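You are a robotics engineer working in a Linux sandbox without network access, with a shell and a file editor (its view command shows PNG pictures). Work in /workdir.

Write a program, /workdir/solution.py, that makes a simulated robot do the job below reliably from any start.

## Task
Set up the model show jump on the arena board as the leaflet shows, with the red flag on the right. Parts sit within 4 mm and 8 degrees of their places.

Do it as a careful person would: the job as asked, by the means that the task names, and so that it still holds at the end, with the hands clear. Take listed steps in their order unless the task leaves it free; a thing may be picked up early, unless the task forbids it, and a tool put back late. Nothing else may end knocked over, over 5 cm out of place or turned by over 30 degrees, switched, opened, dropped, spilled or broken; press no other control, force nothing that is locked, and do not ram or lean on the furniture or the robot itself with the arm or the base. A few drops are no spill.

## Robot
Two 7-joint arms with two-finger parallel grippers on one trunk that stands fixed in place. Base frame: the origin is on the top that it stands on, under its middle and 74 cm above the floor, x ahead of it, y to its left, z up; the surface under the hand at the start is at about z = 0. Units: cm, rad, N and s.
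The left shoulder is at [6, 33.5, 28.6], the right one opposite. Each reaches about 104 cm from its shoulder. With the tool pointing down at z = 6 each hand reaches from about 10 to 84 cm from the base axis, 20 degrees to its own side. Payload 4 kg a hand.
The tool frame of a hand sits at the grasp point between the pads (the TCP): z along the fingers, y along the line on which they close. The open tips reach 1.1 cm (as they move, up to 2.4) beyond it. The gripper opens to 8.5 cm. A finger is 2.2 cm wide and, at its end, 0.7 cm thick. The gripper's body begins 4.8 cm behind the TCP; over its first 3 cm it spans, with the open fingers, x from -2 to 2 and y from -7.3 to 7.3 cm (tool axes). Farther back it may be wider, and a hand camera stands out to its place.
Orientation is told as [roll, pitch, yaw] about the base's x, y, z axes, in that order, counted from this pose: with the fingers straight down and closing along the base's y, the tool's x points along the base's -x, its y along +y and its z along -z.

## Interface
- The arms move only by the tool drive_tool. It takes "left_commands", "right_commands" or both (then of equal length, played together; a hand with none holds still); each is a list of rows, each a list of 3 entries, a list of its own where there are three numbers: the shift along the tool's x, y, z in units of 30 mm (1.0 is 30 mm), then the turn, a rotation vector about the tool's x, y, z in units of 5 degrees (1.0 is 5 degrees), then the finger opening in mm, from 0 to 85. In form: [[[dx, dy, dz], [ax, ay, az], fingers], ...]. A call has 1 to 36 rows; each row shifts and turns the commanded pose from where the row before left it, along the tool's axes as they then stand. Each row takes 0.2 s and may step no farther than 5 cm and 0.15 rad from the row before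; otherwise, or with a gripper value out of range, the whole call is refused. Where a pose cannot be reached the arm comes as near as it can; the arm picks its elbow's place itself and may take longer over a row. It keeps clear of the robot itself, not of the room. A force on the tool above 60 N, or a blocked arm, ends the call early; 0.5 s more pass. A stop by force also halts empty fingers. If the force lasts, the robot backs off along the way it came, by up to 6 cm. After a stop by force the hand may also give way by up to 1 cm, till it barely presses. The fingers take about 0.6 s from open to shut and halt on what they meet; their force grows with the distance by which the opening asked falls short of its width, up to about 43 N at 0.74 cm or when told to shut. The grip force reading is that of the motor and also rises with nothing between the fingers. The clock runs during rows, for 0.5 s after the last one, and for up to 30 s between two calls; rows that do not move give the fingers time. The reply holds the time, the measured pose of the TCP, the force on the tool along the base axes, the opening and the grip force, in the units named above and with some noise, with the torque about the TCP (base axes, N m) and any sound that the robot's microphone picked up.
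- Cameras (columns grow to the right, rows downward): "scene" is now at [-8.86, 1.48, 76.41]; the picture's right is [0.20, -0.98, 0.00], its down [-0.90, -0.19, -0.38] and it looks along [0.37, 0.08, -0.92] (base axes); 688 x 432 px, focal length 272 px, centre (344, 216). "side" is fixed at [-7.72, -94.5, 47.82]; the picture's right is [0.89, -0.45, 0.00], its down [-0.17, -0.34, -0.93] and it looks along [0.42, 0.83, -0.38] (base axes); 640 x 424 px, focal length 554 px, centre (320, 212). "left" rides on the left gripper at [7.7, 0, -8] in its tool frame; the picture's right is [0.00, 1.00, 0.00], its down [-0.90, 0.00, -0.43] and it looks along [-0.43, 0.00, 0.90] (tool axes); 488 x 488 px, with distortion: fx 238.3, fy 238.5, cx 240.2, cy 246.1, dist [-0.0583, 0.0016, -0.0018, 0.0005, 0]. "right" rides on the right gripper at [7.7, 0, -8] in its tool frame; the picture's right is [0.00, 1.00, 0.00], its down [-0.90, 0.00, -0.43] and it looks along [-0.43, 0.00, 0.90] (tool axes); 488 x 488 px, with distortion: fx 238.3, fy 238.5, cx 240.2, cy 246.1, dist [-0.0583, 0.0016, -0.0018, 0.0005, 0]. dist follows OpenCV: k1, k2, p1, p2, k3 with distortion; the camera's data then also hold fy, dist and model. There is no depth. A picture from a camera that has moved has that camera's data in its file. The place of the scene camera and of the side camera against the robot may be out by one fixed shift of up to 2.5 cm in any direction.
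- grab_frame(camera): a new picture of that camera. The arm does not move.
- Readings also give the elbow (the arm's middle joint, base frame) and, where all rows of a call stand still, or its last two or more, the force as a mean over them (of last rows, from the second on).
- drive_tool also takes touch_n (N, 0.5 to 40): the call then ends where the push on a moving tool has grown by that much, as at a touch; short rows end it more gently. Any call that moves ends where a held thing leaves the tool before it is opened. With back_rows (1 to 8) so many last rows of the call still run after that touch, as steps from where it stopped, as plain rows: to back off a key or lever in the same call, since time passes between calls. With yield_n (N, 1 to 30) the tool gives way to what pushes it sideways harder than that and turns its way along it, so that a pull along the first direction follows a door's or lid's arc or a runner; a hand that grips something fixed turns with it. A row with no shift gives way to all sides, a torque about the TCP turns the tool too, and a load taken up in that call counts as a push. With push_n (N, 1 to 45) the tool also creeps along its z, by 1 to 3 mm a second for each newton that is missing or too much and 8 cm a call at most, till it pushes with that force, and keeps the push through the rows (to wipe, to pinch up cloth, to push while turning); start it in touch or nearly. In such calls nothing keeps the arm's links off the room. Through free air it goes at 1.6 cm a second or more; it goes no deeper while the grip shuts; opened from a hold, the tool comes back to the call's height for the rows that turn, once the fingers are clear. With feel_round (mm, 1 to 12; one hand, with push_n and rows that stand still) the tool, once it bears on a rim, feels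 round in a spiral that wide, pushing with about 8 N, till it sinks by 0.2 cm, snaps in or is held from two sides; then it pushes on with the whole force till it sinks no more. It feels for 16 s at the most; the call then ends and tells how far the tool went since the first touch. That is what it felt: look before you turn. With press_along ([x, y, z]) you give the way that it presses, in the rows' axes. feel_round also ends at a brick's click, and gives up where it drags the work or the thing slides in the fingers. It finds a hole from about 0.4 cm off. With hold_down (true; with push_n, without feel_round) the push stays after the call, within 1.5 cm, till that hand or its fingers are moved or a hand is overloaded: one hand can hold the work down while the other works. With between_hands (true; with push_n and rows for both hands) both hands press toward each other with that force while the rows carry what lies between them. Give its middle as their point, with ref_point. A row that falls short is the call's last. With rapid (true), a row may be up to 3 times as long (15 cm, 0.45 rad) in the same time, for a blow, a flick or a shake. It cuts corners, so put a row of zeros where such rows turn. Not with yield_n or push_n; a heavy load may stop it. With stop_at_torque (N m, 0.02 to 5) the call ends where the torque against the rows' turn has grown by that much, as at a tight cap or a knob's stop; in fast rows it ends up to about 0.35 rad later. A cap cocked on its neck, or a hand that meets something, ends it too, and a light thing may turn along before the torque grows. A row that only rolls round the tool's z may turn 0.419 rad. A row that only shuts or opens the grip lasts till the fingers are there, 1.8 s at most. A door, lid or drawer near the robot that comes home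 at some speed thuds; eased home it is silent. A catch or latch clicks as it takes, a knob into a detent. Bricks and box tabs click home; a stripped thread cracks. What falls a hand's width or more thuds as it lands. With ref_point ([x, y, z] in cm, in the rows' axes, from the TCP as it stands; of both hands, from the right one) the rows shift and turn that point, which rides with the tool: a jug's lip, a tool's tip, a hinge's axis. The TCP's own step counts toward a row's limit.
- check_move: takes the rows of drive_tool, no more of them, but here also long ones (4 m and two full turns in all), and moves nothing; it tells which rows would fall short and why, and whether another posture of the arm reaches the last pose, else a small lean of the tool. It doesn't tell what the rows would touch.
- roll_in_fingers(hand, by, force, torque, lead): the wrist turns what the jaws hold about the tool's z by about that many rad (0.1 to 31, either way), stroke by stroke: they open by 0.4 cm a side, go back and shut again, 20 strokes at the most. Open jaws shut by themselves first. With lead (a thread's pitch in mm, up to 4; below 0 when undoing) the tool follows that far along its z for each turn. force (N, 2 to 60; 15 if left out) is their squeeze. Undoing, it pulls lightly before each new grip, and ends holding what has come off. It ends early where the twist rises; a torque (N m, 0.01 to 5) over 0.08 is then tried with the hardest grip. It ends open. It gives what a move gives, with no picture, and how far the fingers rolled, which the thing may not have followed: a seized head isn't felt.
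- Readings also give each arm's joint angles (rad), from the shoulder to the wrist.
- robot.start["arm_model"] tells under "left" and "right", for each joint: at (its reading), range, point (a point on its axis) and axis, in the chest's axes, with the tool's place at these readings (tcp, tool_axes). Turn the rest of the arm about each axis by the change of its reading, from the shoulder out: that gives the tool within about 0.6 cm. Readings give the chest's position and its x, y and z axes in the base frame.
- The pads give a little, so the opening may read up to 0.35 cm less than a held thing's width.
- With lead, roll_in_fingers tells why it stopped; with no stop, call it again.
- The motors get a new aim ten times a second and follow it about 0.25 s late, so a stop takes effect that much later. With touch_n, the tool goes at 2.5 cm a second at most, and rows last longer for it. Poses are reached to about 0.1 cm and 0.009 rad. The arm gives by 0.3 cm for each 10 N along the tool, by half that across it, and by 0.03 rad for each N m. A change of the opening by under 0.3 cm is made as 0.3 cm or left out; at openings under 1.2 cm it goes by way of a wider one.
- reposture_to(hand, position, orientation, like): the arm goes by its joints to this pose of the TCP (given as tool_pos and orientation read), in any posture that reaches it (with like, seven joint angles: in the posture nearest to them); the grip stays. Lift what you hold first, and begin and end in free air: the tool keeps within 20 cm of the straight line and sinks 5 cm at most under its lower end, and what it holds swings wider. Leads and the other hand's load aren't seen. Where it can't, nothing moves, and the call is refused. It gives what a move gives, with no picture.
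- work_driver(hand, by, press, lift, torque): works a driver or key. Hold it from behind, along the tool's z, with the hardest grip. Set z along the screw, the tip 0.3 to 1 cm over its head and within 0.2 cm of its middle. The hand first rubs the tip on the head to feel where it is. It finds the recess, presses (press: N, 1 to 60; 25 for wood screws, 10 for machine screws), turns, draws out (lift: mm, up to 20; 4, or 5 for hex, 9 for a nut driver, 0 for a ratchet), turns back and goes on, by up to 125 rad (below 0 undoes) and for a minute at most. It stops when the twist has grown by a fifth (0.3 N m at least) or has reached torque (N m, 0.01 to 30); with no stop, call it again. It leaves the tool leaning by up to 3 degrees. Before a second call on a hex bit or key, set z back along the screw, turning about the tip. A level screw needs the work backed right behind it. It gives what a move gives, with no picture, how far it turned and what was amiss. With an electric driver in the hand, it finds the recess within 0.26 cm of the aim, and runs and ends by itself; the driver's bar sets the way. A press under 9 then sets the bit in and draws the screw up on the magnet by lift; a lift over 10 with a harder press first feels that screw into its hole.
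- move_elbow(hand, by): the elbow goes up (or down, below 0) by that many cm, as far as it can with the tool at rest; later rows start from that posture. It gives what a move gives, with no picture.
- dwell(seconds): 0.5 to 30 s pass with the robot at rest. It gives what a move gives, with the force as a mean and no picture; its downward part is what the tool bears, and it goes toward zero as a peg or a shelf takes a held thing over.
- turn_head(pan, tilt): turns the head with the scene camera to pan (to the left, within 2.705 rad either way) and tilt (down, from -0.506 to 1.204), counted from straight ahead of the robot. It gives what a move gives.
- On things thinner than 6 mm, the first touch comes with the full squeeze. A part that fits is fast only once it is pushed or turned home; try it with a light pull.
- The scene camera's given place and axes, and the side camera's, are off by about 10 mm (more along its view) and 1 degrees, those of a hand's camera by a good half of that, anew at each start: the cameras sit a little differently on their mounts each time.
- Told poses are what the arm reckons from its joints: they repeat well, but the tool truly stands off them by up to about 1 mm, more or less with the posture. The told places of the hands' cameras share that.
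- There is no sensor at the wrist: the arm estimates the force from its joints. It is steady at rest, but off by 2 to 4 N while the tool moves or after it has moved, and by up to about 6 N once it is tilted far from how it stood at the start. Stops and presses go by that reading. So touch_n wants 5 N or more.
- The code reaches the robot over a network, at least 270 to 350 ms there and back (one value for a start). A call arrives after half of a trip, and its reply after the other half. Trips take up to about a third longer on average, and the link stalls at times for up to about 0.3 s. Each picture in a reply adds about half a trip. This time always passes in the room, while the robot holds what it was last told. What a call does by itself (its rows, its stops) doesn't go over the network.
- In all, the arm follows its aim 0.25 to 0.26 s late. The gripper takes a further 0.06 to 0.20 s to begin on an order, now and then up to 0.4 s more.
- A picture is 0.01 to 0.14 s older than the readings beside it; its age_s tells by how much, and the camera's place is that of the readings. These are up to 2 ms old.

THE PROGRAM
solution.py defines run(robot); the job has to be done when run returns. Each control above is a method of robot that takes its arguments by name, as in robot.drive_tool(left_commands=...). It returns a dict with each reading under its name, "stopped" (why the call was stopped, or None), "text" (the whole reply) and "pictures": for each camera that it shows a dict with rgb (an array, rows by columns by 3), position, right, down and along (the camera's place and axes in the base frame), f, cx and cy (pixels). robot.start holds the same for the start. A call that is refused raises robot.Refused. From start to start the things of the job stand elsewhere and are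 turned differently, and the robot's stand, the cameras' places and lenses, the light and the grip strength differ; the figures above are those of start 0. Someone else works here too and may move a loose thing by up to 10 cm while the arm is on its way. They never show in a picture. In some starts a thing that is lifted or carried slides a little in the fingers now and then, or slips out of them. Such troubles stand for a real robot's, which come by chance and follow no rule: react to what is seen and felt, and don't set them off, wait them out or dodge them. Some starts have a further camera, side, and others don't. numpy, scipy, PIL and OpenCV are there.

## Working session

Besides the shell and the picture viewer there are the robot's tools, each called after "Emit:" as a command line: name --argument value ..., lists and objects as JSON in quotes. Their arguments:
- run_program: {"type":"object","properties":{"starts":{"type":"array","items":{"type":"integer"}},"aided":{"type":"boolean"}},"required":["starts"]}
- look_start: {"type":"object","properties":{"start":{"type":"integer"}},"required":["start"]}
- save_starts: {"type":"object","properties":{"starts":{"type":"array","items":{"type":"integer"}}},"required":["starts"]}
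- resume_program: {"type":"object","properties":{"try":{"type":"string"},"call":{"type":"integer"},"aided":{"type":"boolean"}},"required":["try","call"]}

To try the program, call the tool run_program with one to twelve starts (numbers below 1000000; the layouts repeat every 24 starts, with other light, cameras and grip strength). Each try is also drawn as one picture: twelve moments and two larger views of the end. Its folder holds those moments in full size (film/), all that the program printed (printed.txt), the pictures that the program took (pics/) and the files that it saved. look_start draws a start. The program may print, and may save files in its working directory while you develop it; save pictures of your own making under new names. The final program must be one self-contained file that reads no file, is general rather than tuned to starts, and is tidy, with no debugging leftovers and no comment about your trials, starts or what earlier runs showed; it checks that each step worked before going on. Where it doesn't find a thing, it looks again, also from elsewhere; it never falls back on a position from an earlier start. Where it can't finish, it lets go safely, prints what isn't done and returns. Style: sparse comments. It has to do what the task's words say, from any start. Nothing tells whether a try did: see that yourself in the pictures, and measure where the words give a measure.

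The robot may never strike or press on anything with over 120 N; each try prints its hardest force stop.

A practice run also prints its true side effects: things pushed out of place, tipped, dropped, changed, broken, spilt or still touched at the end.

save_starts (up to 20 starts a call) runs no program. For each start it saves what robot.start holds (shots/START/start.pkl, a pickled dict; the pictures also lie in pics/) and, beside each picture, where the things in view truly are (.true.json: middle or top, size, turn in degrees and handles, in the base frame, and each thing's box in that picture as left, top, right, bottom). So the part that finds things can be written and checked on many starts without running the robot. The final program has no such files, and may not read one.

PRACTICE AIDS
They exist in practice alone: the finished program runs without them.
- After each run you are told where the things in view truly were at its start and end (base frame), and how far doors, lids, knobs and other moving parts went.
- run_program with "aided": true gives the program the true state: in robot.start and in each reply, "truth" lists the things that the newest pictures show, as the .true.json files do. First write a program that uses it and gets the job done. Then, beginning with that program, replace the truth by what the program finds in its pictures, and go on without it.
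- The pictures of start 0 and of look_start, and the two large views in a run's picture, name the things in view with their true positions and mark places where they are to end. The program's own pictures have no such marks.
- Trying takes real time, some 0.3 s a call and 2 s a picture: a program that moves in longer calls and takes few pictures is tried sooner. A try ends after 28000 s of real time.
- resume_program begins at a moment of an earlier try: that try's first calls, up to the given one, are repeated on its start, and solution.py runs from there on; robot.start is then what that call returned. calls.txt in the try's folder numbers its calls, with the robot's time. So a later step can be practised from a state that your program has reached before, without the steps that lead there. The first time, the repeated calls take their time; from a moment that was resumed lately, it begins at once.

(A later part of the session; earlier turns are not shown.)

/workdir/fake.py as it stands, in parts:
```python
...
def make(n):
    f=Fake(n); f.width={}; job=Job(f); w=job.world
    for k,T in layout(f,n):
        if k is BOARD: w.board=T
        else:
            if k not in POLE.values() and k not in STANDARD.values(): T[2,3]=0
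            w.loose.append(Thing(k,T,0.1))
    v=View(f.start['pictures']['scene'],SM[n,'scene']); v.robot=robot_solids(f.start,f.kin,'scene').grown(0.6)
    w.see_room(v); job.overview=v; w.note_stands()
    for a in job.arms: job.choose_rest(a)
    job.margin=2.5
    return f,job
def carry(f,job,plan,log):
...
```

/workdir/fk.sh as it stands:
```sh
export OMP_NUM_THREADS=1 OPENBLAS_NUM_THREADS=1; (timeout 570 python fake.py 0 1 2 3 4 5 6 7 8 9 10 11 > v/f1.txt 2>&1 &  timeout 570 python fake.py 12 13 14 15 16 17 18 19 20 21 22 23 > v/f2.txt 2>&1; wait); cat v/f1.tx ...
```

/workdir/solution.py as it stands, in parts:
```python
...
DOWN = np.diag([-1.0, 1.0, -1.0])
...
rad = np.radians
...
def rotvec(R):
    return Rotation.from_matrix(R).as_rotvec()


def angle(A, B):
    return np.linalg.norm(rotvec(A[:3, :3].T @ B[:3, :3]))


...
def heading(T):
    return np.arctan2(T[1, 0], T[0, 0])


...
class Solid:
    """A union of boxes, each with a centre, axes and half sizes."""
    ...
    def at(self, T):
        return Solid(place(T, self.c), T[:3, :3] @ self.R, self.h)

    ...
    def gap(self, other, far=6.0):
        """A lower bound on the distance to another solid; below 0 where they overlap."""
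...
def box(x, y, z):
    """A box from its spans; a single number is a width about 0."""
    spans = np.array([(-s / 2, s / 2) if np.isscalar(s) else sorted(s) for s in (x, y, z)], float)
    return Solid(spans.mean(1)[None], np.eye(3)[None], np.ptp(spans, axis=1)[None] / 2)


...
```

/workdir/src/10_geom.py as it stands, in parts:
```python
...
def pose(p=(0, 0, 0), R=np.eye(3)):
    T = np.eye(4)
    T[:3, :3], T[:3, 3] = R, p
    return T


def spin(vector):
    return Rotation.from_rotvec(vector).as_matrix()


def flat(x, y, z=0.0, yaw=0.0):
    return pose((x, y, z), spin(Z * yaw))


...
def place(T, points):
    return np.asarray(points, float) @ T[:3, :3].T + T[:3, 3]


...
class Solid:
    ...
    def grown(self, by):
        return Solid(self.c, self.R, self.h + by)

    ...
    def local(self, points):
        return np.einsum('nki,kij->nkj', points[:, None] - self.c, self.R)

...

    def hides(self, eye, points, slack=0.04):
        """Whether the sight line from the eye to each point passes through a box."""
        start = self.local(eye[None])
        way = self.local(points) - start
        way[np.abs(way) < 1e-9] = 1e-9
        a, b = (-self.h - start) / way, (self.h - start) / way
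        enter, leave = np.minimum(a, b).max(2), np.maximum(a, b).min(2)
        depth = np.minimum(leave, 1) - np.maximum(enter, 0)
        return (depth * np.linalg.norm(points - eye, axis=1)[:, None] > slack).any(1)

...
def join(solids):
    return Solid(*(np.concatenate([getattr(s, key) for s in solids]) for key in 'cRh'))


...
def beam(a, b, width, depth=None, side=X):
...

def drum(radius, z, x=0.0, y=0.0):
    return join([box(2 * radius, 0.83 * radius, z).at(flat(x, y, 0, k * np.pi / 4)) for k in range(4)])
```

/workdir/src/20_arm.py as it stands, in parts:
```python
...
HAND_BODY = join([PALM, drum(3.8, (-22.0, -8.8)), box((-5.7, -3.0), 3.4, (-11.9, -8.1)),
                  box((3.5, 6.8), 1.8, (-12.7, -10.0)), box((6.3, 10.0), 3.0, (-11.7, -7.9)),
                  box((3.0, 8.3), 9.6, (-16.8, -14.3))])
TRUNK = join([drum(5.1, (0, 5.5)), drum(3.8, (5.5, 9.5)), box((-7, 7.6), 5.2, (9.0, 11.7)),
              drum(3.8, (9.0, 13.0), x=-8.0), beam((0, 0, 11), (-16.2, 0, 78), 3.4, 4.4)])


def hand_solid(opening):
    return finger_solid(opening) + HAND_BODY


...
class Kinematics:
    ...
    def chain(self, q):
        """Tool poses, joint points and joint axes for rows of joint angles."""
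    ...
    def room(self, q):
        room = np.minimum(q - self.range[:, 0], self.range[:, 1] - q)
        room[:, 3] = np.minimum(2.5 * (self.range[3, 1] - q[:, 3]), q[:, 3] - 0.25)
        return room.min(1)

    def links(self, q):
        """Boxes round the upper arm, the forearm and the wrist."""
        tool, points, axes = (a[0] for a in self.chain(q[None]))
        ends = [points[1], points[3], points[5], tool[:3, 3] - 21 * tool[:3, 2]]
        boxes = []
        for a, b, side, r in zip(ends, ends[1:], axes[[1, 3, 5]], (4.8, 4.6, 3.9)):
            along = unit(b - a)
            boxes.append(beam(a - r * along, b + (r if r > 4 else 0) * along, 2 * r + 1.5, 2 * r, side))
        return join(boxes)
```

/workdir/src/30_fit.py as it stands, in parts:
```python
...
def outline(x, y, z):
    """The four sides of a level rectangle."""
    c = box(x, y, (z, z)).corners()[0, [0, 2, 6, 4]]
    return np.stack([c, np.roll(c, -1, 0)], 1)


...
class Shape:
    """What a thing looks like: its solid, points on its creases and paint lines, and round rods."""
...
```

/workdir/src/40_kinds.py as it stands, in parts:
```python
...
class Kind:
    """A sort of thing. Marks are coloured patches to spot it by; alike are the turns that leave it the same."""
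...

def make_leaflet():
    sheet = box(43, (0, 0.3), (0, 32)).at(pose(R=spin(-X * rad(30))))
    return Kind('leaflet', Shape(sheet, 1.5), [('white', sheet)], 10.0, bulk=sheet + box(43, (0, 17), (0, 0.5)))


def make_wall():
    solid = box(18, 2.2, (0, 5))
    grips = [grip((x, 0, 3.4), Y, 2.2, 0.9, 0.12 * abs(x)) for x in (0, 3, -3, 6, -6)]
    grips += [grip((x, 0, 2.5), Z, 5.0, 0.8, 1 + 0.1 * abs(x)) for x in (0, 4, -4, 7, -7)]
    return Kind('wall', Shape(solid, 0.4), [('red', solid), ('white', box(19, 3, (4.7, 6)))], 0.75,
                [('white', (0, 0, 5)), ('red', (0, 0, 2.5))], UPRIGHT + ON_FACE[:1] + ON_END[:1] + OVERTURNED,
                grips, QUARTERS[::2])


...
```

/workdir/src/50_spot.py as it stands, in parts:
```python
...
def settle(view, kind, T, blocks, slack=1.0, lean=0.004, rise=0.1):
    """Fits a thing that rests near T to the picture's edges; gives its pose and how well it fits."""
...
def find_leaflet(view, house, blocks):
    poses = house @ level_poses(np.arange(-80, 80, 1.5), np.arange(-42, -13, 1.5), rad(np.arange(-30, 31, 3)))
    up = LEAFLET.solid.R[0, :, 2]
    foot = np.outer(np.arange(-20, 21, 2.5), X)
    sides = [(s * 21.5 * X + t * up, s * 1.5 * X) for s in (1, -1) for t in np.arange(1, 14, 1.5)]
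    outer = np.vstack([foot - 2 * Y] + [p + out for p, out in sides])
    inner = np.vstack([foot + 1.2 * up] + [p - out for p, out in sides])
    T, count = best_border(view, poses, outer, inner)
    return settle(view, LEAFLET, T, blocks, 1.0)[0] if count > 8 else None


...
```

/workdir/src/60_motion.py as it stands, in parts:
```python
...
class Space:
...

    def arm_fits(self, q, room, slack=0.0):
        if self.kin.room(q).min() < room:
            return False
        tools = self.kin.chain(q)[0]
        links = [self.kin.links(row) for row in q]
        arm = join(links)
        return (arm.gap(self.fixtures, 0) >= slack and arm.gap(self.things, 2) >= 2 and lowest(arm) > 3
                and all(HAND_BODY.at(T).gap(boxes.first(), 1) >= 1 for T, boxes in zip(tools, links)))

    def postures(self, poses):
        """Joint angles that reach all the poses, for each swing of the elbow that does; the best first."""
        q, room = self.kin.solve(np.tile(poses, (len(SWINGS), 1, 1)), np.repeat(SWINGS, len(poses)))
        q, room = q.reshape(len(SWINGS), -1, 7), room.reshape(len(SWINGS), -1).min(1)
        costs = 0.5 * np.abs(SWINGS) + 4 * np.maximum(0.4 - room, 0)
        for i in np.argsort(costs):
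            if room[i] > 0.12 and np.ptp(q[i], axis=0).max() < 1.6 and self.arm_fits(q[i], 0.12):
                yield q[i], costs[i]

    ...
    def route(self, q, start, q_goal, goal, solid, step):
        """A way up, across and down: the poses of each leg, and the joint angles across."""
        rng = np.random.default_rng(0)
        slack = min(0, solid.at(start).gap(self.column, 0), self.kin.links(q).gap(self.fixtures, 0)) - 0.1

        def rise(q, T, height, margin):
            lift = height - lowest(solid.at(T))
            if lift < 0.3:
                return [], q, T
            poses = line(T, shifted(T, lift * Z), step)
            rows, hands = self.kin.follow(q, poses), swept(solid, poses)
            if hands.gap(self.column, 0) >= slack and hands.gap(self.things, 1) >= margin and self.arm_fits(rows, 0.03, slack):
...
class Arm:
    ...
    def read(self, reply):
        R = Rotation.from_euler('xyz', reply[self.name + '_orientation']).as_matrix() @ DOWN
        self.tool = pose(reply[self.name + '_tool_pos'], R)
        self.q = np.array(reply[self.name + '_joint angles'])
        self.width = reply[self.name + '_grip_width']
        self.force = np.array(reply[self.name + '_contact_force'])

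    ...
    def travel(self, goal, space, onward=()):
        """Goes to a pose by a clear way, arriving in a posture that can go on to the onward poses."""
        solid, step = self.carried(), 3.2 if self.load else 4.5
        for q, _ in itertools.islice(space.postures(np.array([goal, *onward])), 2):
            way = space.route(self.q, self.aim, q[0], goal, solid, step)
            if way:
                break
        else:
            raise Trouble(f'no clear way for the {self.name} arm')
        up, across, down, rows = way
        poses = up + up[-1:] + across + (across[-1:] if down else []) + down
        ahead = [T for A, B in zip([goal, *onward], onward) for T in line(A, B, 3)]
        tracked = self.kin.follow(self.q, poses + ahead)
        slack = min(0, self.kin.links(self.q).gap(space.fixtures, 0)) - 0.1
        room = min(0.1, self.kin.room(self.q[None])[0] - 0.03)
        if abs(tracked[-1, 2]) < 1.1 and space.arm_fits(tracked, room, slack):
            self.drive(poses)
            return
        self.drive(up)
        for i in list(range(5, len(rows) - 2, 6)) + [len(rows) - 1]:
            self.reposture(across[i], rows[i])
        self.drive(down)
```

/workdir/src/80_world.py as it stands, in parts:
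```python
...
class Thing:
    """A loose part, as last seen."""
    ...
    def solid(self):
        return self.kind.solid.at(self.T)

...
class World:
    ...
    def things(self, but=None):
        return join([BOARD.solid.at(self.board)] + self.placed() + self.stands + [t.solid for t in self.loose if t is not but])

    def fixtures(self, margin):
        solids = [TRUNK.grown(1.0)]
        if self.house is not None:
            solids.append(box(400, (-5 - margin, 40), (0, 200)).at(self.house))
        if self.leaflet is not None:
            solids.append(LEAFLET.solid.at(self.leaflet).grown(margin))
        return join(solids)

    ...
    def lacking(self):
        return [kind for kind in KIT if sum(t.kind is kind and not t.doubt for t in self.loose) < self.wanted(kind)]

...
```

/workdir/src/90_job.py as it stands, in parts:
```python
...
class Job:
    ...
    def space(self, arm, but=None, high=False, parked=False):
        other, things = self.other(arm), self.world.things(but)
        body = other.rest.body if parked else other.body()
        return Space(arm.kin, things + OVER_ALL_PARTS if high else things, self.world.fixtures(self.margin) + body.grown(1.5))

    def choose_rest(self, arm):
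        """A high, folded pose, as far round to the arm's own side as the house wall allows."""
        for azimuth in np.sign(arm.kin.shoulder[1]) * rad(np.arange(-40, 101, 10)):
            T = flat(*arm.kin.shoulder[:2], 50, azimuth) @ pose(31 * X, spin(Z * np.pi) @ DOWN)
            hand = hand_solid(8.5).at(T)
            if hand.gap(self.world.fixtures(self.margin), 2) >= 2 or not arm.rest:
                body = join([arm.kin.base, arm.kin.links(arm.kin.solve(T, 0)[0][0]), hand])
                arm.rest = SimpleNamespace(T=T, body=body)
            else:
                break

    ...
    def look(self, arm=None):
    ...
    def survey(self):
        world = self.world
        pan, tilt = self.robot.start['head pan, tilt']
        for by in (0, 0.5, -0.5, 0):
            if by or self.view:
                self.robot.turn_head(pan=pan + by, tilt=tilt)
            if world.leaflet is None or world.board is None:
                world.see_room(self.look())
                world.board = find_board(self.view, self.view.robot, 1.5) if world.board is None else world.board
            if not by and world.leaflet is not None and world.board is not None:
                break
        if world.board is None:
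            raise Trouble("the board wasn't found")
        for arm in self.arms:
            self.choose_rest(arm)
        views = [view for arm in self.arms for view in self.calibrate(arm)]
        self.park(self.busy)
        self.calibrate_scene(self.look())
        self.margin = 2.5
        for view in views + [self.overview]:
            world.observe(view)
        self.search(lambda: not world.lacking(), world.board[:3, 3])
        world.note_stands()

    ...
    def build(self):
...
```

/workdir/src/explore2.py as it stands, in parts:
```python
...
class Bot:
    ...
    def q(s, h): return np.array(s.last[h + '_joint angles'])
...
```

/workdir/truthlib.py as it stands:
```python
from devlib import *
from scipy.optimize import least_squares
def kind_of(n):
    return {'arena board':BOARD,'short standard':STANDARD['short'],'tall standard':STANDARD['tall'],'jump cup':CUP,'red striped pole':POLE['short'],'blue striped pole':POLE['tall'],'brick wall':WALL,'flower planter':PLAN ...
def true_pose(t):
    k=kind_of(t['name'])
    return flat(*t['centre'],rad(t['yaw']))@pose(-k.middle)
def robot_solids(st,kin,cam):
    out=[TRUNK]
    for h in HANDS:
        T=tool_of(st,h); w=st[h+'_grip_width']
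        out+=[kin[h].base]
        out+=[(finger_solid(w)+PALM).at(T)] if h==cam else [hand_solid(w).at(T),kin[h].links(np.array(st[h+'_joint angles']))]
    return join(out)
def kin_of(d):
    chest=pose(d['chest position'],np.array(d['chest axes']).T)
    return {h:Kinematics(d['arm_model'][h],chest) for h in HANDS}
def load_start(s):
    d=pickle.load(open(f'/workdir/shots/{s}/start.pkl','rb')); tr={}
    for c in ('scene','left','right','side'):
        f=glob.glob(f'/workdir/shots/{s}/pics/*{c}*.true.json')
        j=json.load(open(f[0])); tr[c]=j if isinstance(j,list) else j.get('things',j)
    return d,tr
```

```bash
cd /workdir; python - <<'E'
def sub(p,a,b,n=1):
    s=open(p).read(); assert a in s,(p,a); open(p,'w').write(s.replace(a,b) if n==0 else s.replace(a,b,n))
def cut(p,a,b,new):
    s=open(p).read(); i=s.index(a); j=s.index(b,i) if b else len(s); open(p,'w').write(s[:i]+new+s[j:])
open('ed.py','w').write('''
def sub(p,a,b,n=1):
    p='/workdir/src/'+[f for f in __import__('os').listdir('/workdir/src') if f.startswith(p)][0]
    s=open(p).read(); assert a in s,(p,a); open(p,'w').write(s.replace(a,b) if n==0 else s.replace(a,b,n))
def cut(p,a,b,new):
    p='/workdir/src/'+[f for f in __import__('os').listdir('/workdir/src') if f.startswith(p)][0]
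    s=open(p).read(); i=s.index(a); j=s.index(b,i+1) if b else len(s); open(p,'w').write(s[:i]+new+s[j:])
''')
E
python - <<'E'
from ed import *
sub('10','''    def hides(self''','''    def distance(self, points):
        return np.linalg.norm(np.maximum(np.abs(self.local(points)) - self.h, 0), axis=2).min(1)

    def hides(self''')
cut('10','def drum(',None,'''def drum(radius, z, x=0.0, y=0.0):
    return join([box(2 * radius, 0.83 * radius, z).at(flat(x, y, 0, k * np.pi / 4)) for k in range(4)])


def rod(a, b, radius):
    along = beam(a, b, 1)
    return drum(radius, 2 * along.h[0, 2] + 1.6 * radius).at(pose(along.c[0], along.R[0]))
''')
cut('20','    def links(self, q):',None,'''    def bones(self, q):
        """For rows of joint angles: the shoulder, the elbow, the wrist and the hand's flange."""
        tool, points, _ = self.chain(q)
        return np.concatenate([points[:, [1, 3, 5]], (tool[:, :3, 3] - 21 * tool[:, :3, 2])[:, None]], 1)

    def links(self, q):
        ends = self.bones(q[None])[0]
        return join([rod(a, b, radius) for a, b, radius in zip(ends, ends[1:], LINK_RADII)])
''')
sub('20','''def hand_solid''','''LINK_RADII = np.array([5.2, 5.0, 4.1])


def hand_solid''')
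sub('20','''78), 3.4, 4.4)])


LINK''','''78), 3.4, 4.4)])
LINK''')
cut('60','    def arm_fits(','    def postures(','''    def arm_gap(self, q):
        """The least room that the links have at rows of joint angles, beyond what they should."""
        ends, t = self.kin.bones(q), np.linspace(0, 1, 10)[:, None]
        points = ends[:, :-1, None] * (1 - t) + ends[:, 1:, None] * t
        radii = np.broadcast_to(LINK_RADII[:, None], points.shape[:-1]).ravel()
        tools = self.kin.chain(q)[0]
        upper_arm = (points[:, 0] - tools[:, None, :3, 3]) @ tools[:, :3, :3]
        points = points.reshape(-1, 3)
        return min((self.fixtures.distance(points) - radii).min(), (self.things.distance(points) - radii).min() - 2,
                   (points[:, 2] - radii).min() - 3, HAND_BODY.distance(upper_arm.reshape(-1, 3)).min() - LINK_RADII[0] - 1)

    def arm_fits(self, q, room, slack=0.0):
        return self.kin.room(q).min() >= room and self.arm_gap(q) >= slack

''')
sub('60',"self.kin.links(q).gap(self.fixtures, 0)) - 0.1","self.arm_gap(q[None])) - 0.1")
sub('60',"self.kin.links(self.q).gap(space.fixtures, 0)) - 0.1","space.arm_gap(self.q[None])) - 0.1")
cut('40','def make_leaflet():','def make_wall','''def make_leaflet():
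    upright = pose(R=spin(X * rad(60)))
    sheet = box(42.3, (0, 30.3), (-0.3, 0)).at(upright)
    shape = Shape(sheet, 1.0, box(1, 1, 0.1).at(pose(sheet.c[0], sheet.R[0])), place(upright, outline(42.3, (0, 30.3), 0)))
    return Kind('leaflet', shape, [('white', sheet)], 10.0, bulk=sheet + box(42.3, (0, 17), (0, 0.5)))


''')
sub('50',"up = LEAFLET.solid.R[0, :, 2]","up = LEAFLET.solid.R[0, :, 1]")
sub('50',"s * 21.5 * X + t * up","s * 21.15 * X + t * up")
sub('50',"    return settle(view, LEAFLET, T, blocks, 1.0)[0] if count > 8 else None","    return settle(view, LEAFLET, settle(view, LEAFLET, T, blocks, 2.5)[0], blocks, 1.0)[0] if count > 8 else None")
sub('90',"self.margin = 2.5\n","self.margin = 1.2\n        for arm in self.arms:\n            self.choose_rest(arm)\n")
sub('90',"pose(31 * X","pose(26 * X")
sub('90',"or not arm.rest:","or not arm.rest:")
sub('90',"body.grown(1.5))","body.grown(1.2))")
s=open('fake.py').read()
s=s.replace("    for a in job.arms: job.choose_rest(a)\n    job.margin=2.5\n","    job.margin=1.2\n    for a in job.arms: job.choose_rest(a)\n")
open('fake.py','w').write(s)
E
sh fk.sh
```

```text
0 done sim 513 cpu 7 room 0.13 rest [  1. -59.] wall:l0 plan:r0* plan:r0* stan:l0* stan:l0 stan:l0 stan:l0 cup:l0 cup:r0* cup:r0 cup:r12 pole:r0 pole:r0 flag:r0 flag:r0
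1 done sim 428 cpu 6 room 0.12 rest [  1. -59.] wall:r0 plan:r0 plan:r0 stan:l0 stan:l0 stan:l0 stan:l0 cup:l0 cup:l0* cup:l0 cup:l12 pole:l0 pole:l0 flag:l0 flag:l0
2 done sim 503 cpu 15 room 0.11 rest [ 30. -24.] wall:l0 plan:r0 plan:r12 stan:l0 stan:l45(c3.3) stan:l0 stan:l12 cup:l0* cup:l0 cup:l12* cup>STAGE:l24(c6.2)[7s] cup:l37 pole:l0 pole:l0 flag:l0 flag:l12
3 done sim 458 cpu 7 room 0.12 rest [  1. -59.] wall:l0 plan:l0 plan:r0 stan:l0* stan:l12 stan:l0 stan:l24 cup:l0 cup:l0 cup:r0 cup:r37 pole:l12 pole:l0 flag:l0 flag:l12*
4 done sim 464 cpu 7 room 0.10 rest [  1. -59.] wall:l12 plan:r0 plan:r0 stan:l0 stan:l0 stan:l0 stan:l0 cup:l0* cup:l0 cup:l0* cup:l45(c3.6) pole:l0 pole:l0* flag:l0 flag:l0
5 done sim 470 cpu 10 room 0.12 rest [  1. -59.] wall:l0 plan:l0 plan:l12 stan:l0 stan:l0 stan:l0 stan:l0 cup:l0 cup:l0 cup:l12 cup:l0 pole:l24 pole:l12 flag:r0* flag>STAGE:r37(c5.1) flag:l0
6 done sim 455 cpu 7 room 0.10 rest [  1. -59.] wall:l0 plan:l0 plan:l24 stan:l0 stan:l0 stan:l0 stan:l0 cup:l0 cup:l0* cup:r0 cup:r12 pole:l12 pole:l12 flag:r0* flag:r12
7 done sim 478 cpu 7 room 0.11 rest [  1. -59.] wall:l0 plan:r0 plan:r24 stan:l0 stan:l0 stan:l0 stan:l0 cup:l0 cup:r0 cup:r0 cup:r12 pole:l24(c3.1) pole:l12 flag:l0 flag:l0
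8 done sim 465 cpu 7 room 0.10 rest [  1. -59.] wall:r0 plan:r0 plan:r0 stan:l0* stan:l0 stan:l0 stan:l0 cup:l0 cup:r0 cup:r0 cup:r0 pole:l12 pole:l12 flag:r0* flag:l0*
9 done sim 447 cpu 7 room 0.10 rest [  1. -59.] wall:r0 plan:r0 plan:l0 stan:l0 stan:l0 stan:l0 stan:l0 cup:r0 cup:r0 cup:l12 cup:r37(c3.1) pole:r0 pole:r0 flag:r12 flag:r0
10 done sim 449 cpu 7 room 0.10 rest [  1. -59.] wall:l0 plan:r0* plan:r0 stan:l0 stan:l0 stan:l0 stan:l0 cup:l0* cup:l0 cup:l0 cup:l12 pole:l0 pole:l0 flag:l0 flag:l0*
11 done sim 468 cpu 7 room 0.11 rest [  1. -59.] wall:l0 plan:l0 plan:l0 stan:l0 stan:l0 stan:l0 stan:l0* cup:l0 cup:l0 cup:l0 cup:r0* pole:r24(c3.1) pole:l12* flag:l0 flag:r0
12 done sim 490 cpu 8 room 0.13 rest [  1. -59.] wall:l24 plan:l0* plan:l24(c3.3)* stan:l0 stan:l0 stan:l0 stan:l0 cup:l0 cup:l0 cup:l0 cup:r0* pole:l12* pole:l0 flag:r0 flag:r0
13 done sim 441 cpu 8 room 0.11 rest [  1. -59.] wall:r24 plan:r12 plan:r12 stan:r0 stan:r0 stan:r0 stan:r0 cup:r0 cup:r0 cup:l12 cup:r24 pole:r0 pole:r0 flag:r0 flag:r0
14 done sim 489 cpu 12 room 0.10 rest [  1. -59.] wall:l12 plan:l0 plan>STAGE:r24(c4.5) plan:l0 stan:l0 stan:l0 stan:l0 stan:l12 cup:l0* cup:l0 cup:l12 cup:l12(c3.8)* pole:l12 pole:l12 flag:l0* flag:l0
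15 FAIL sim 368 cpu 11 room 0.11 rest [ 30. -24.] wall:l0 plan:l12 plan:l12 stan:l0 stan:l0 stan:l0 stan:l0 cup:l0 cup:l0 cup:r0* cup:r0 pole:l0 pole:l0 TROUBLE no way to take the red flag
16 done sim 507 cpu 12 room 0.11 rest [  1. -59.] wall:r12 plan:r0 plan:l0 stan:l0 stan:l0 stan:l0 stan:l0 cup:l0 cup:l0 cup:r0 cup:r0 pole:r12 pole:l12 flag:r0* flag>STAGE:r45(c6.8) flag:l0*
17 done sim 414 cpu 7 room 0.11 rest [  1. -59.] wall:l0 plan:l0 plan:l12(c3.0) stan:l0 stan:l0 stan:l0 stan:l0 cup:l0* cup:l0 cup:l0 cup:l0 pole:l12 pole:l0* flag:l0 flag:l0
18 done sim 463 cpu 9 room 0.09 rest [  1. -59.] wall:l0 plan:r0 plan:r0 stan:l0 stan:l37(c4.9)* stan:l0 stan:l24 cup:l0 cup:l0 cup:r0* cup:r24(c3.6) pole:l12 pole:l0 flag:l0 flag:l24*
19 done sim 484 cpu 7 room 0.10 rest [  1. -59.] wall:r0 plan:r0 plan:r12 stan:l0 stan:l12 stan:l0* stan:l24* cup:l0* cup:l0 cup:l12 cup:l37 pole:l0* pole:l12* flag:r12* flag:r0
20 done sim 464 cpu 12 room 0.10 rest [  1. -59.] wall:r0 plan:r0 plan:r0* stan:l0 stan:l12 stan:l0 stan:l12 cup:l0 cup:l0 cup:l12 cup>STAGE:l0(c4.1) cup:l24 pole:l0 pole:l12 flag:l12 flag:l0
21 done sim 536 cpu 8 room 0.11 rest [  1. -59.] wall:l0 plan:l0 plan:r0 stan:l0 stan:l0* stan:l0* stan:l0 cup:l0* cup:r0* cup:r0 cup:l12 pole:r12 pole:r12 flag:r0 flag:r0
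22 done sim 477 cpu 8 room 0.11 rest [  1. -59.] wall:l12 plan:r0 plan:r0 stan:l0 stan:l12 stan:l0 stan:l0 cup:l0 cup:l0 cup:l12 cup:r0 pole:l12* pole:l12 flag:r0 flag:l12
23 done sim 443 cpu 12 room 0.13 rest [ 30. -24.] wall:l0* plan:l0 plan:l24 stan:l0 stan:l0 stan:l0 stan:l12 cup:l0 cup:l0 cup:l0 cup:l37(c4.0) pole:l0 pole:l0 flag:l0* flag:l12*
```

```bash
cd /workdir; head -c 1200 runs/008_start16/calls.txt; echo; ls runs/008_start16/pics | head -8; cat runs/008_start16/pics/$(ls runs/008_start16/pics | grep json | sed -n 3p) | head -c 900; df -h /workdir | tail -1; du -sh runs/*
```

```text
1 4.7 s reposture_to
2 6.4 s drive_tool
3 6.9 s grab_frame
4 8.5 s drive_tool
5 10.0 s drive_tool
6 11.3 s drive_tool
7 11.6 s grab_frame
8 14.4 s drive_tool
9 24.3 s reposture_to
10 24.6 s grab_frame
11 26.8 s drive_tool
12 34.3 s reposture_to
13 36.4 s drive_tool
14 37.4 s drive_tool
15 37.8 s grab_frame
16 41.2 s drive_tool
17 41.5 s grab_frame
18 42.8 s drive_tool
19 43.1 s grab_frame
20 44.7 s drive_tool
21 46.2 s drive_tool
22 46.5 s grab_frame
23 51.3 s reposture_to
24 56.7 s reposture_to
25 58.3 s drive_tool
26 58.6 s grab_frame
27 60.2 s drive_tool
28 61.9 s drive_tool
29 62.9 s drive_tool
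30 63.3 s grab_frame
31 65.2 s drive_tool
32 69.5 s drive_tool
33 70.7 s drive_tool
34 71.0 s grab_frame
35 77.6 s drive_tool
36 78.0 s grab_frame
37 79.6 s drive_tool
38 81.0 s drive_tool
39 81.3 s grab_frame
40 82.7 s drive_tool
41 90.7 s reposture_to
42 92.5 s drive_tool
43 92.8 s grab_frame
44 94.4 s drive_tool
45 95.9 s drive_tool
46 97.1 s drive_tool
47 97.4 s grab_frame
48 100.0 s drive_tool
49 105.1 s reposture_to
50 115.4 s reposture_to
51 115.8 s grab_frame
52 116.3 s grab_frame

000_left.json
000_left.png
000_right.json
000_right.png
000_scene.json
000_scene.png
000_side.json
000_side.png
{"position": [-7.53, 0.03, 77.3], "right": [0.0037, -1.0, 0.0], "down": [-0.8757, -0.0032, -0.4829], "along": [0.4829, 0.0018, -0.8757], "f": 306.5, "cx": 344.0, "cy": 216.0, "age_s": 0.038}/dev/vda        252G  1.7G   80G   3% /
1.7M	runs/003_start2
29M	runs/004_start16
22M	runs/005_start16
49M	runs/006_start16
9.1M	runs/007_start16
23M	runs/008_start16
```

```bash
cd /workdir; cat > src/dev_hook.py <<'E'


# ---- development only: records every picture with the program's state, and logs the calls
import pickle, sys, time, traceback
np.set_printoptions(precision=3, suppress=True, linewidth=200)
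LOG, SNAP = open('log.txt', 'w'), open('snaps.pkl', 'wb')
STATE = SimpleNamespace(job=None, clock=0.0, calls=0, pics=0, reply=None)
def note(*a):
    print('%d/%.0fs' % (STATE.calls, STATE.clock), *a, file=LOG, flush=True)
def brief(T):
    return '%s y%.1f t%.1f' % (T[:3, 3].round(2), np.degrees(heading(T)), np.degrees(np.arccos(min(1, abs(T[2, 2])))))
def snapshot(job):
    w = job.world
    return dict(board=w.board, house=w.house, leaflet=w.leaflet, stands=[(s.c, s.R, s.h) for s in w.stands], unseen=w.unseen,
                loose=[(t.kind.name, t.T, t.error, t.doubt) for t in w.loose], filled=[s.name for s in w.slots if s.filled],
                fallen=[k.name for k in w.fallen], scene_mount=job.scene_mount, margin=job.margin, busy=job.busy and job.busy.name,
                arms={a.name: dict(tool=a.tool, aim=a.aim, q=a.q, width=a.width, opening=a.opening, mount=a.mount, hold=a.hold,
                                   load=a.load and a.load.kind.name) for a in job.arms})
class Recorder:
    def __init__(s, robot):
        s.robot, s.start, s.Refused = robot, robot.start, robot.Refused
    def __getattr__(s, name):
        def call(**kw):
            try:
                r = getattr(s.robot, name)(**kw)
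            except s.Refused as e:
                note(name, 'REFUSED', e); raise
            STATE.calls += 1; STATE.clock = r.get('clock', STATE.clock)
            where = [f.name for f in traceback.extract_stack()[-9:-1] if f.name not in ('call', 'drive', 'look', 'wrapped', 'run', 'build', 'plain_run')]
            if name == 'grab_frame':
                pic = dict(r['pictures'][kw['camera']]); pic['rgb'] = cv2.imencode('.png', pic['rgb'])[1]
                pickle.dump(dict(snapshot(STATE.job), where=where, cam=kw['camera'], pic=pic, truth=r.get('truth'), call=STATE.calls), SNAP); SNAP.flush()
                note('PIC', STATE.pics, kw['camera'], '>'.join(where[-3:])); STATE.pics += 1
            elif name != 'turn_head':
                h = kw.get('hand') or ('left' if 'left_commands' in kw else 'right')
                T = pose(r[h + '_tool_pos'], Rotation.from_euler('xyz', r[h + '_orientation']).as_matrix() @ DOWN)
                a = STATE.job.arms[h == 'right']
                extra = r['text'] if 'feel_round' in kw or (r['stopped'] and 'as much as was asked' not in r['stopped']) or 'short' in r['text'] or 'sound' in r['text'] else ''
                note('   ', name[:5], h[0], '>'.join(where[-2:]), len(kw.get(h + '_commands', [])), brief(T), 'err', (T - a.aim)[:3, 3].round(2), '%.2f' % np.degrees(angle(T, a.aim)),
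                     'w', r[h + '_grip_width'], 'F', r[h + '_contact_force'], 'q', np.round(r[h + '_joint angles'], 1), 'TOUCH' if r['stopped'] else '', extra.replace('\n', ' | ')[:1500])
            return r
        return call
def logged(owner, name, tell):
    f = owner[name] if isinstance(owner, dict) else getattr(owner, name)
    def wrapped(*a, **k):
        t = time.process_time(); r = f(*a, **k)
        note(name, tell(r, *a), '(%.1fs)' % (time.process_time() - t)); return r
    owner.__setitem__(name, wrapped) if isinstance(owner, dict) else setattr(owner, name, wrapped)
logged(Job, 'choose', lambda p, *a: (p.thing.kind.name, brief(p.thing.T), p.arm.name, 'w', p.grasp.width, brief(p.grasp.tool), getattr(p.goal, 'name', 'STAGE'), 'cost %.1f' % p.cost))
logged(World, 'observe', lambda r, w, v: ('lack', [k.name for k in w.lacking()], [(t.kind.name, brief(t.T), round(t.error, 2), int(t.doubt)) for t in w.loose if t.view is v or t.doubt]))
logged(World, 'see_board', lambda T, *a: None if T is None else brief(T))
logged(World, 'see_slot', lambda r, w, v, b, s: (s.name, r))
logged(Job, 'lower', lambda r, *a: 'short %.2f' % r)
logged(Job, 'sight_slot', lambda T, *a: brief(T))
logged(globals(), 'see_load', lambda r, v, arm: ('score %.2f' % r[1], 'moved', (r[0] - arm.hold)[:3, 3].round(2), np.degrees(rotvec(r[0][:3, :3] @ arm.hold[:3, :3].T)).round(1)))
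logged(globals(), 'fit_mount', lambda r, *a: (r[0][:3, 3], np.degrees(rotvec(r[0][:3, :3])), brief(r[1])))
logged(globals(), 'find_board', lambda T, *a: None if T is None else brief(T))
plain_init, plain_run, plain_print = Job.__init__, run, print
def init(self, robot):
    STATE.job = self; plain_init(self, robot)
Job.__init__ = init
def print(*a, **k):
    if not k: plain_print('%d/%.0fs' % (STATE.calls, STATE.clock), *a, file=LOG, flush=True)
    plain_print(*a, **k)
def run(robot):
    t = time.time()
    pickle.dump({k: v for k, v in robot.start.items() if k != 'pictures'}, SNAP)
    plain_run(Recorder(robot))
    print('sim %.0f s, real %.0f s, %d pictures' % (STATE.clock, time.time() - t, STATE.pics))
E
cat > build.sh <<'E'
#!/bin/sh
# build.sh [dev]
cd /workdir; cat src/[0-9]*.py > solution.py
[ "$1" = dev ] && cat src/dev_hook.py >> solution.py
[ -n "$2" ] && cat "$2" >> solution.py
python -m py_compile solution.py && wc -l solution.py
E
chmod +x build.sh
cat > snaplib.py <<'E'
from truthlib import *
KINDS={k.name:k for k in KIT}
def run_dir(r): return sorted(glob.glob('/workdir/runs/%03d_*'%r))[0] if isinstance(r,int) else r
def load_snaps(r):
    out=[]; f=open(run_dir(r)+'/snaps.pkl','rb'); start=pickle.load(f)
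    while True:
        try: out.append(pickle.load(f))
        except Exception: break
    return start,out
class Stub:
    class Refused(Exception): pass
    def __init__(s,start,sn): s.start=start; s.sn=sn
    def grab_frame(s,camera):
        pic=dict(s.sn['pic']); pic['rgb']=cv2.imdecode(pic['rgb'],-1); return {'pictures':{camera:pic}}
def restore(start,sn,mounts=None):
    job=Job(Stub(start,sn)); w=job.world
    w.board,w.house,w.leaflet,w.unseen=sn['board'],sn['house'],sn['leaflet'],sn['unseen']; w.stands=[Solid(*s) for s in sn['stands']]
    w.loose=[Thing(KINDS[k],T,e) for k,T,e,d in sn['loose']]
    for t,l in zip(w.loose,sn['loose']): t.doubt=l[3]
    for s in w.slots: s.filled=s.name in sn['filled']
    w.fallen={KINDS[k] for k in sn['fallen']}; job.scene_mount=(mounts or sn)['scene_mount']; job.margin=sn['margin']
    for a in job.arms:
        d=sn['arms'][a.name]
        for k in ('tool','aim','q','width','opening','mount','hold'): setattr(a,k,d[k])
        if mounts: a.mount=mounts['arms'][a.name]['mount']
        a.load=d['load'] and Thing(KINDS[d['load']],np.eye(4),0)
        if w.house is not None: job.choose_rest(a)
        if sn['busy']==a.name: job.busy=a
    arm=None if sn['cam']=='scene' else job.arms[sn['cam']=='right']
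    return job,arm,job.look(arm)
def truth_of(sn):
    return [(kind_of(t['name']),true_pose(t),t) for t in sn['truth'] or [] if kind_of(t['name']) and 'centre' in t]
E
cat > src/x_survey.py <<'E'
Job.build = lambda self: None
E
./build.sh dev src/x_survey.py
```

```text
1881 solution.py
```

Emit:
run_program --starts '[16]' --aided true

```text
start 16: the program ran to its end; ended at 134 s after 40 calls; force stops 0; side effects: none; picture: runs/009_start16/film.png
truly, at the start (base frame, cm): arena board middle [31.0, 2.0, 0.9], turned -90.0 degrees; short standard middle [46.5, 35.2, 6.6], turned -88.0 degrees; jump cup middle [20.1, -19.8, 0.8], turned -61.0 degrees; short standard middle [46.9, 24.0, 6.6], turned -88.0 degrees; jump cup middle [44.6, -5.9, 0.8], turned -56.0 degrees; red striped pole middle [24.7, 39.0, 1.8], turned -91.0 degrees; tall standard middle [46.2, 40.8, 8.6], turned -88.0 degrees; jump cup middle [41.3, -37.2, 0.8], turned 103.0 degrees; tall standard middle [46.7, 29.6, 8.6], turned -88.0 degrees; jump cup middle [31.5, -33.7, 0.8], turned -86.0 degrees; blue striped pole middle [29.7, 39.0, 1.8], turned -91.0 degrees; brick wall middle [24.5, -47.5, 2.5], turned 117.0 degrees; flower planter middle [16.9, -13.0, 1.6], turned -160.0 degrees; white flag middle [43.2, -12.1, 3.0], turned -80.0 degrees; flower planter middle [48.4, -18.9, 1.6], turned -99.0 degrees; red flag middle [58.2, -29.8, 3.0], turned 46.0 degrees
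truly, at the end (base frame, cm): arena board middle [31.0, 2.0, 0.9], turned -90.0 degrees; short standard middle [46.5, 35.2, 6.6], turned -88.0 degrees; jump cup middle [20.1, -19.8, 0.8], turned -61.0 degrees; short standard middle [46.9, 24.0, 6.6], turned -88.0 degrees; jump cup middle [44.6, -5.9, 0.8], turned -56.0 degrees; red striped pole middle [24.7, 39.0, 1.8], turned -91.0 degrees; tall standard middle [46.2, 40.8, 8.6], turned -88.0 degrees; jump cup middle [41.3, -37.2, 0.8], turned 103.0 degrees; tall standard middle [46.7, 29.6, 8.6], turned -88.0 degrees; jump cup middle [31.5, -33.7, 0.8], turned -86.0 degrees; blue striped pole middle [29.7, 39.0, 1.8], turned -91.0 degrees; brick wall middle [24.5, -47.5, 2.5], turned 117.0 degrees; flower planter middle [16.9, -13.0, 1.6], turned -160.0 degrees; white flag middle [43.2, -12.1, 3.0], turned -80.0 degrees; flower planter middle [48.4, -18.9, 1.6], turned -99.0 degrees; red flag middle [58.2, -29.8, 3.0], turned 46.0 degrees
Not done: the wall, the right planter, the left planter, the right short standard, the left short standard, the right tall standard, the left tall standard, the cup on the right short standard, the cup on the left short standard, the cup on the right tall standard, the cup on the left tall standard, the red pole, the blue pole, the red flag, the white flag.
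sim 134 s, real 96 s, 15 pictures
```

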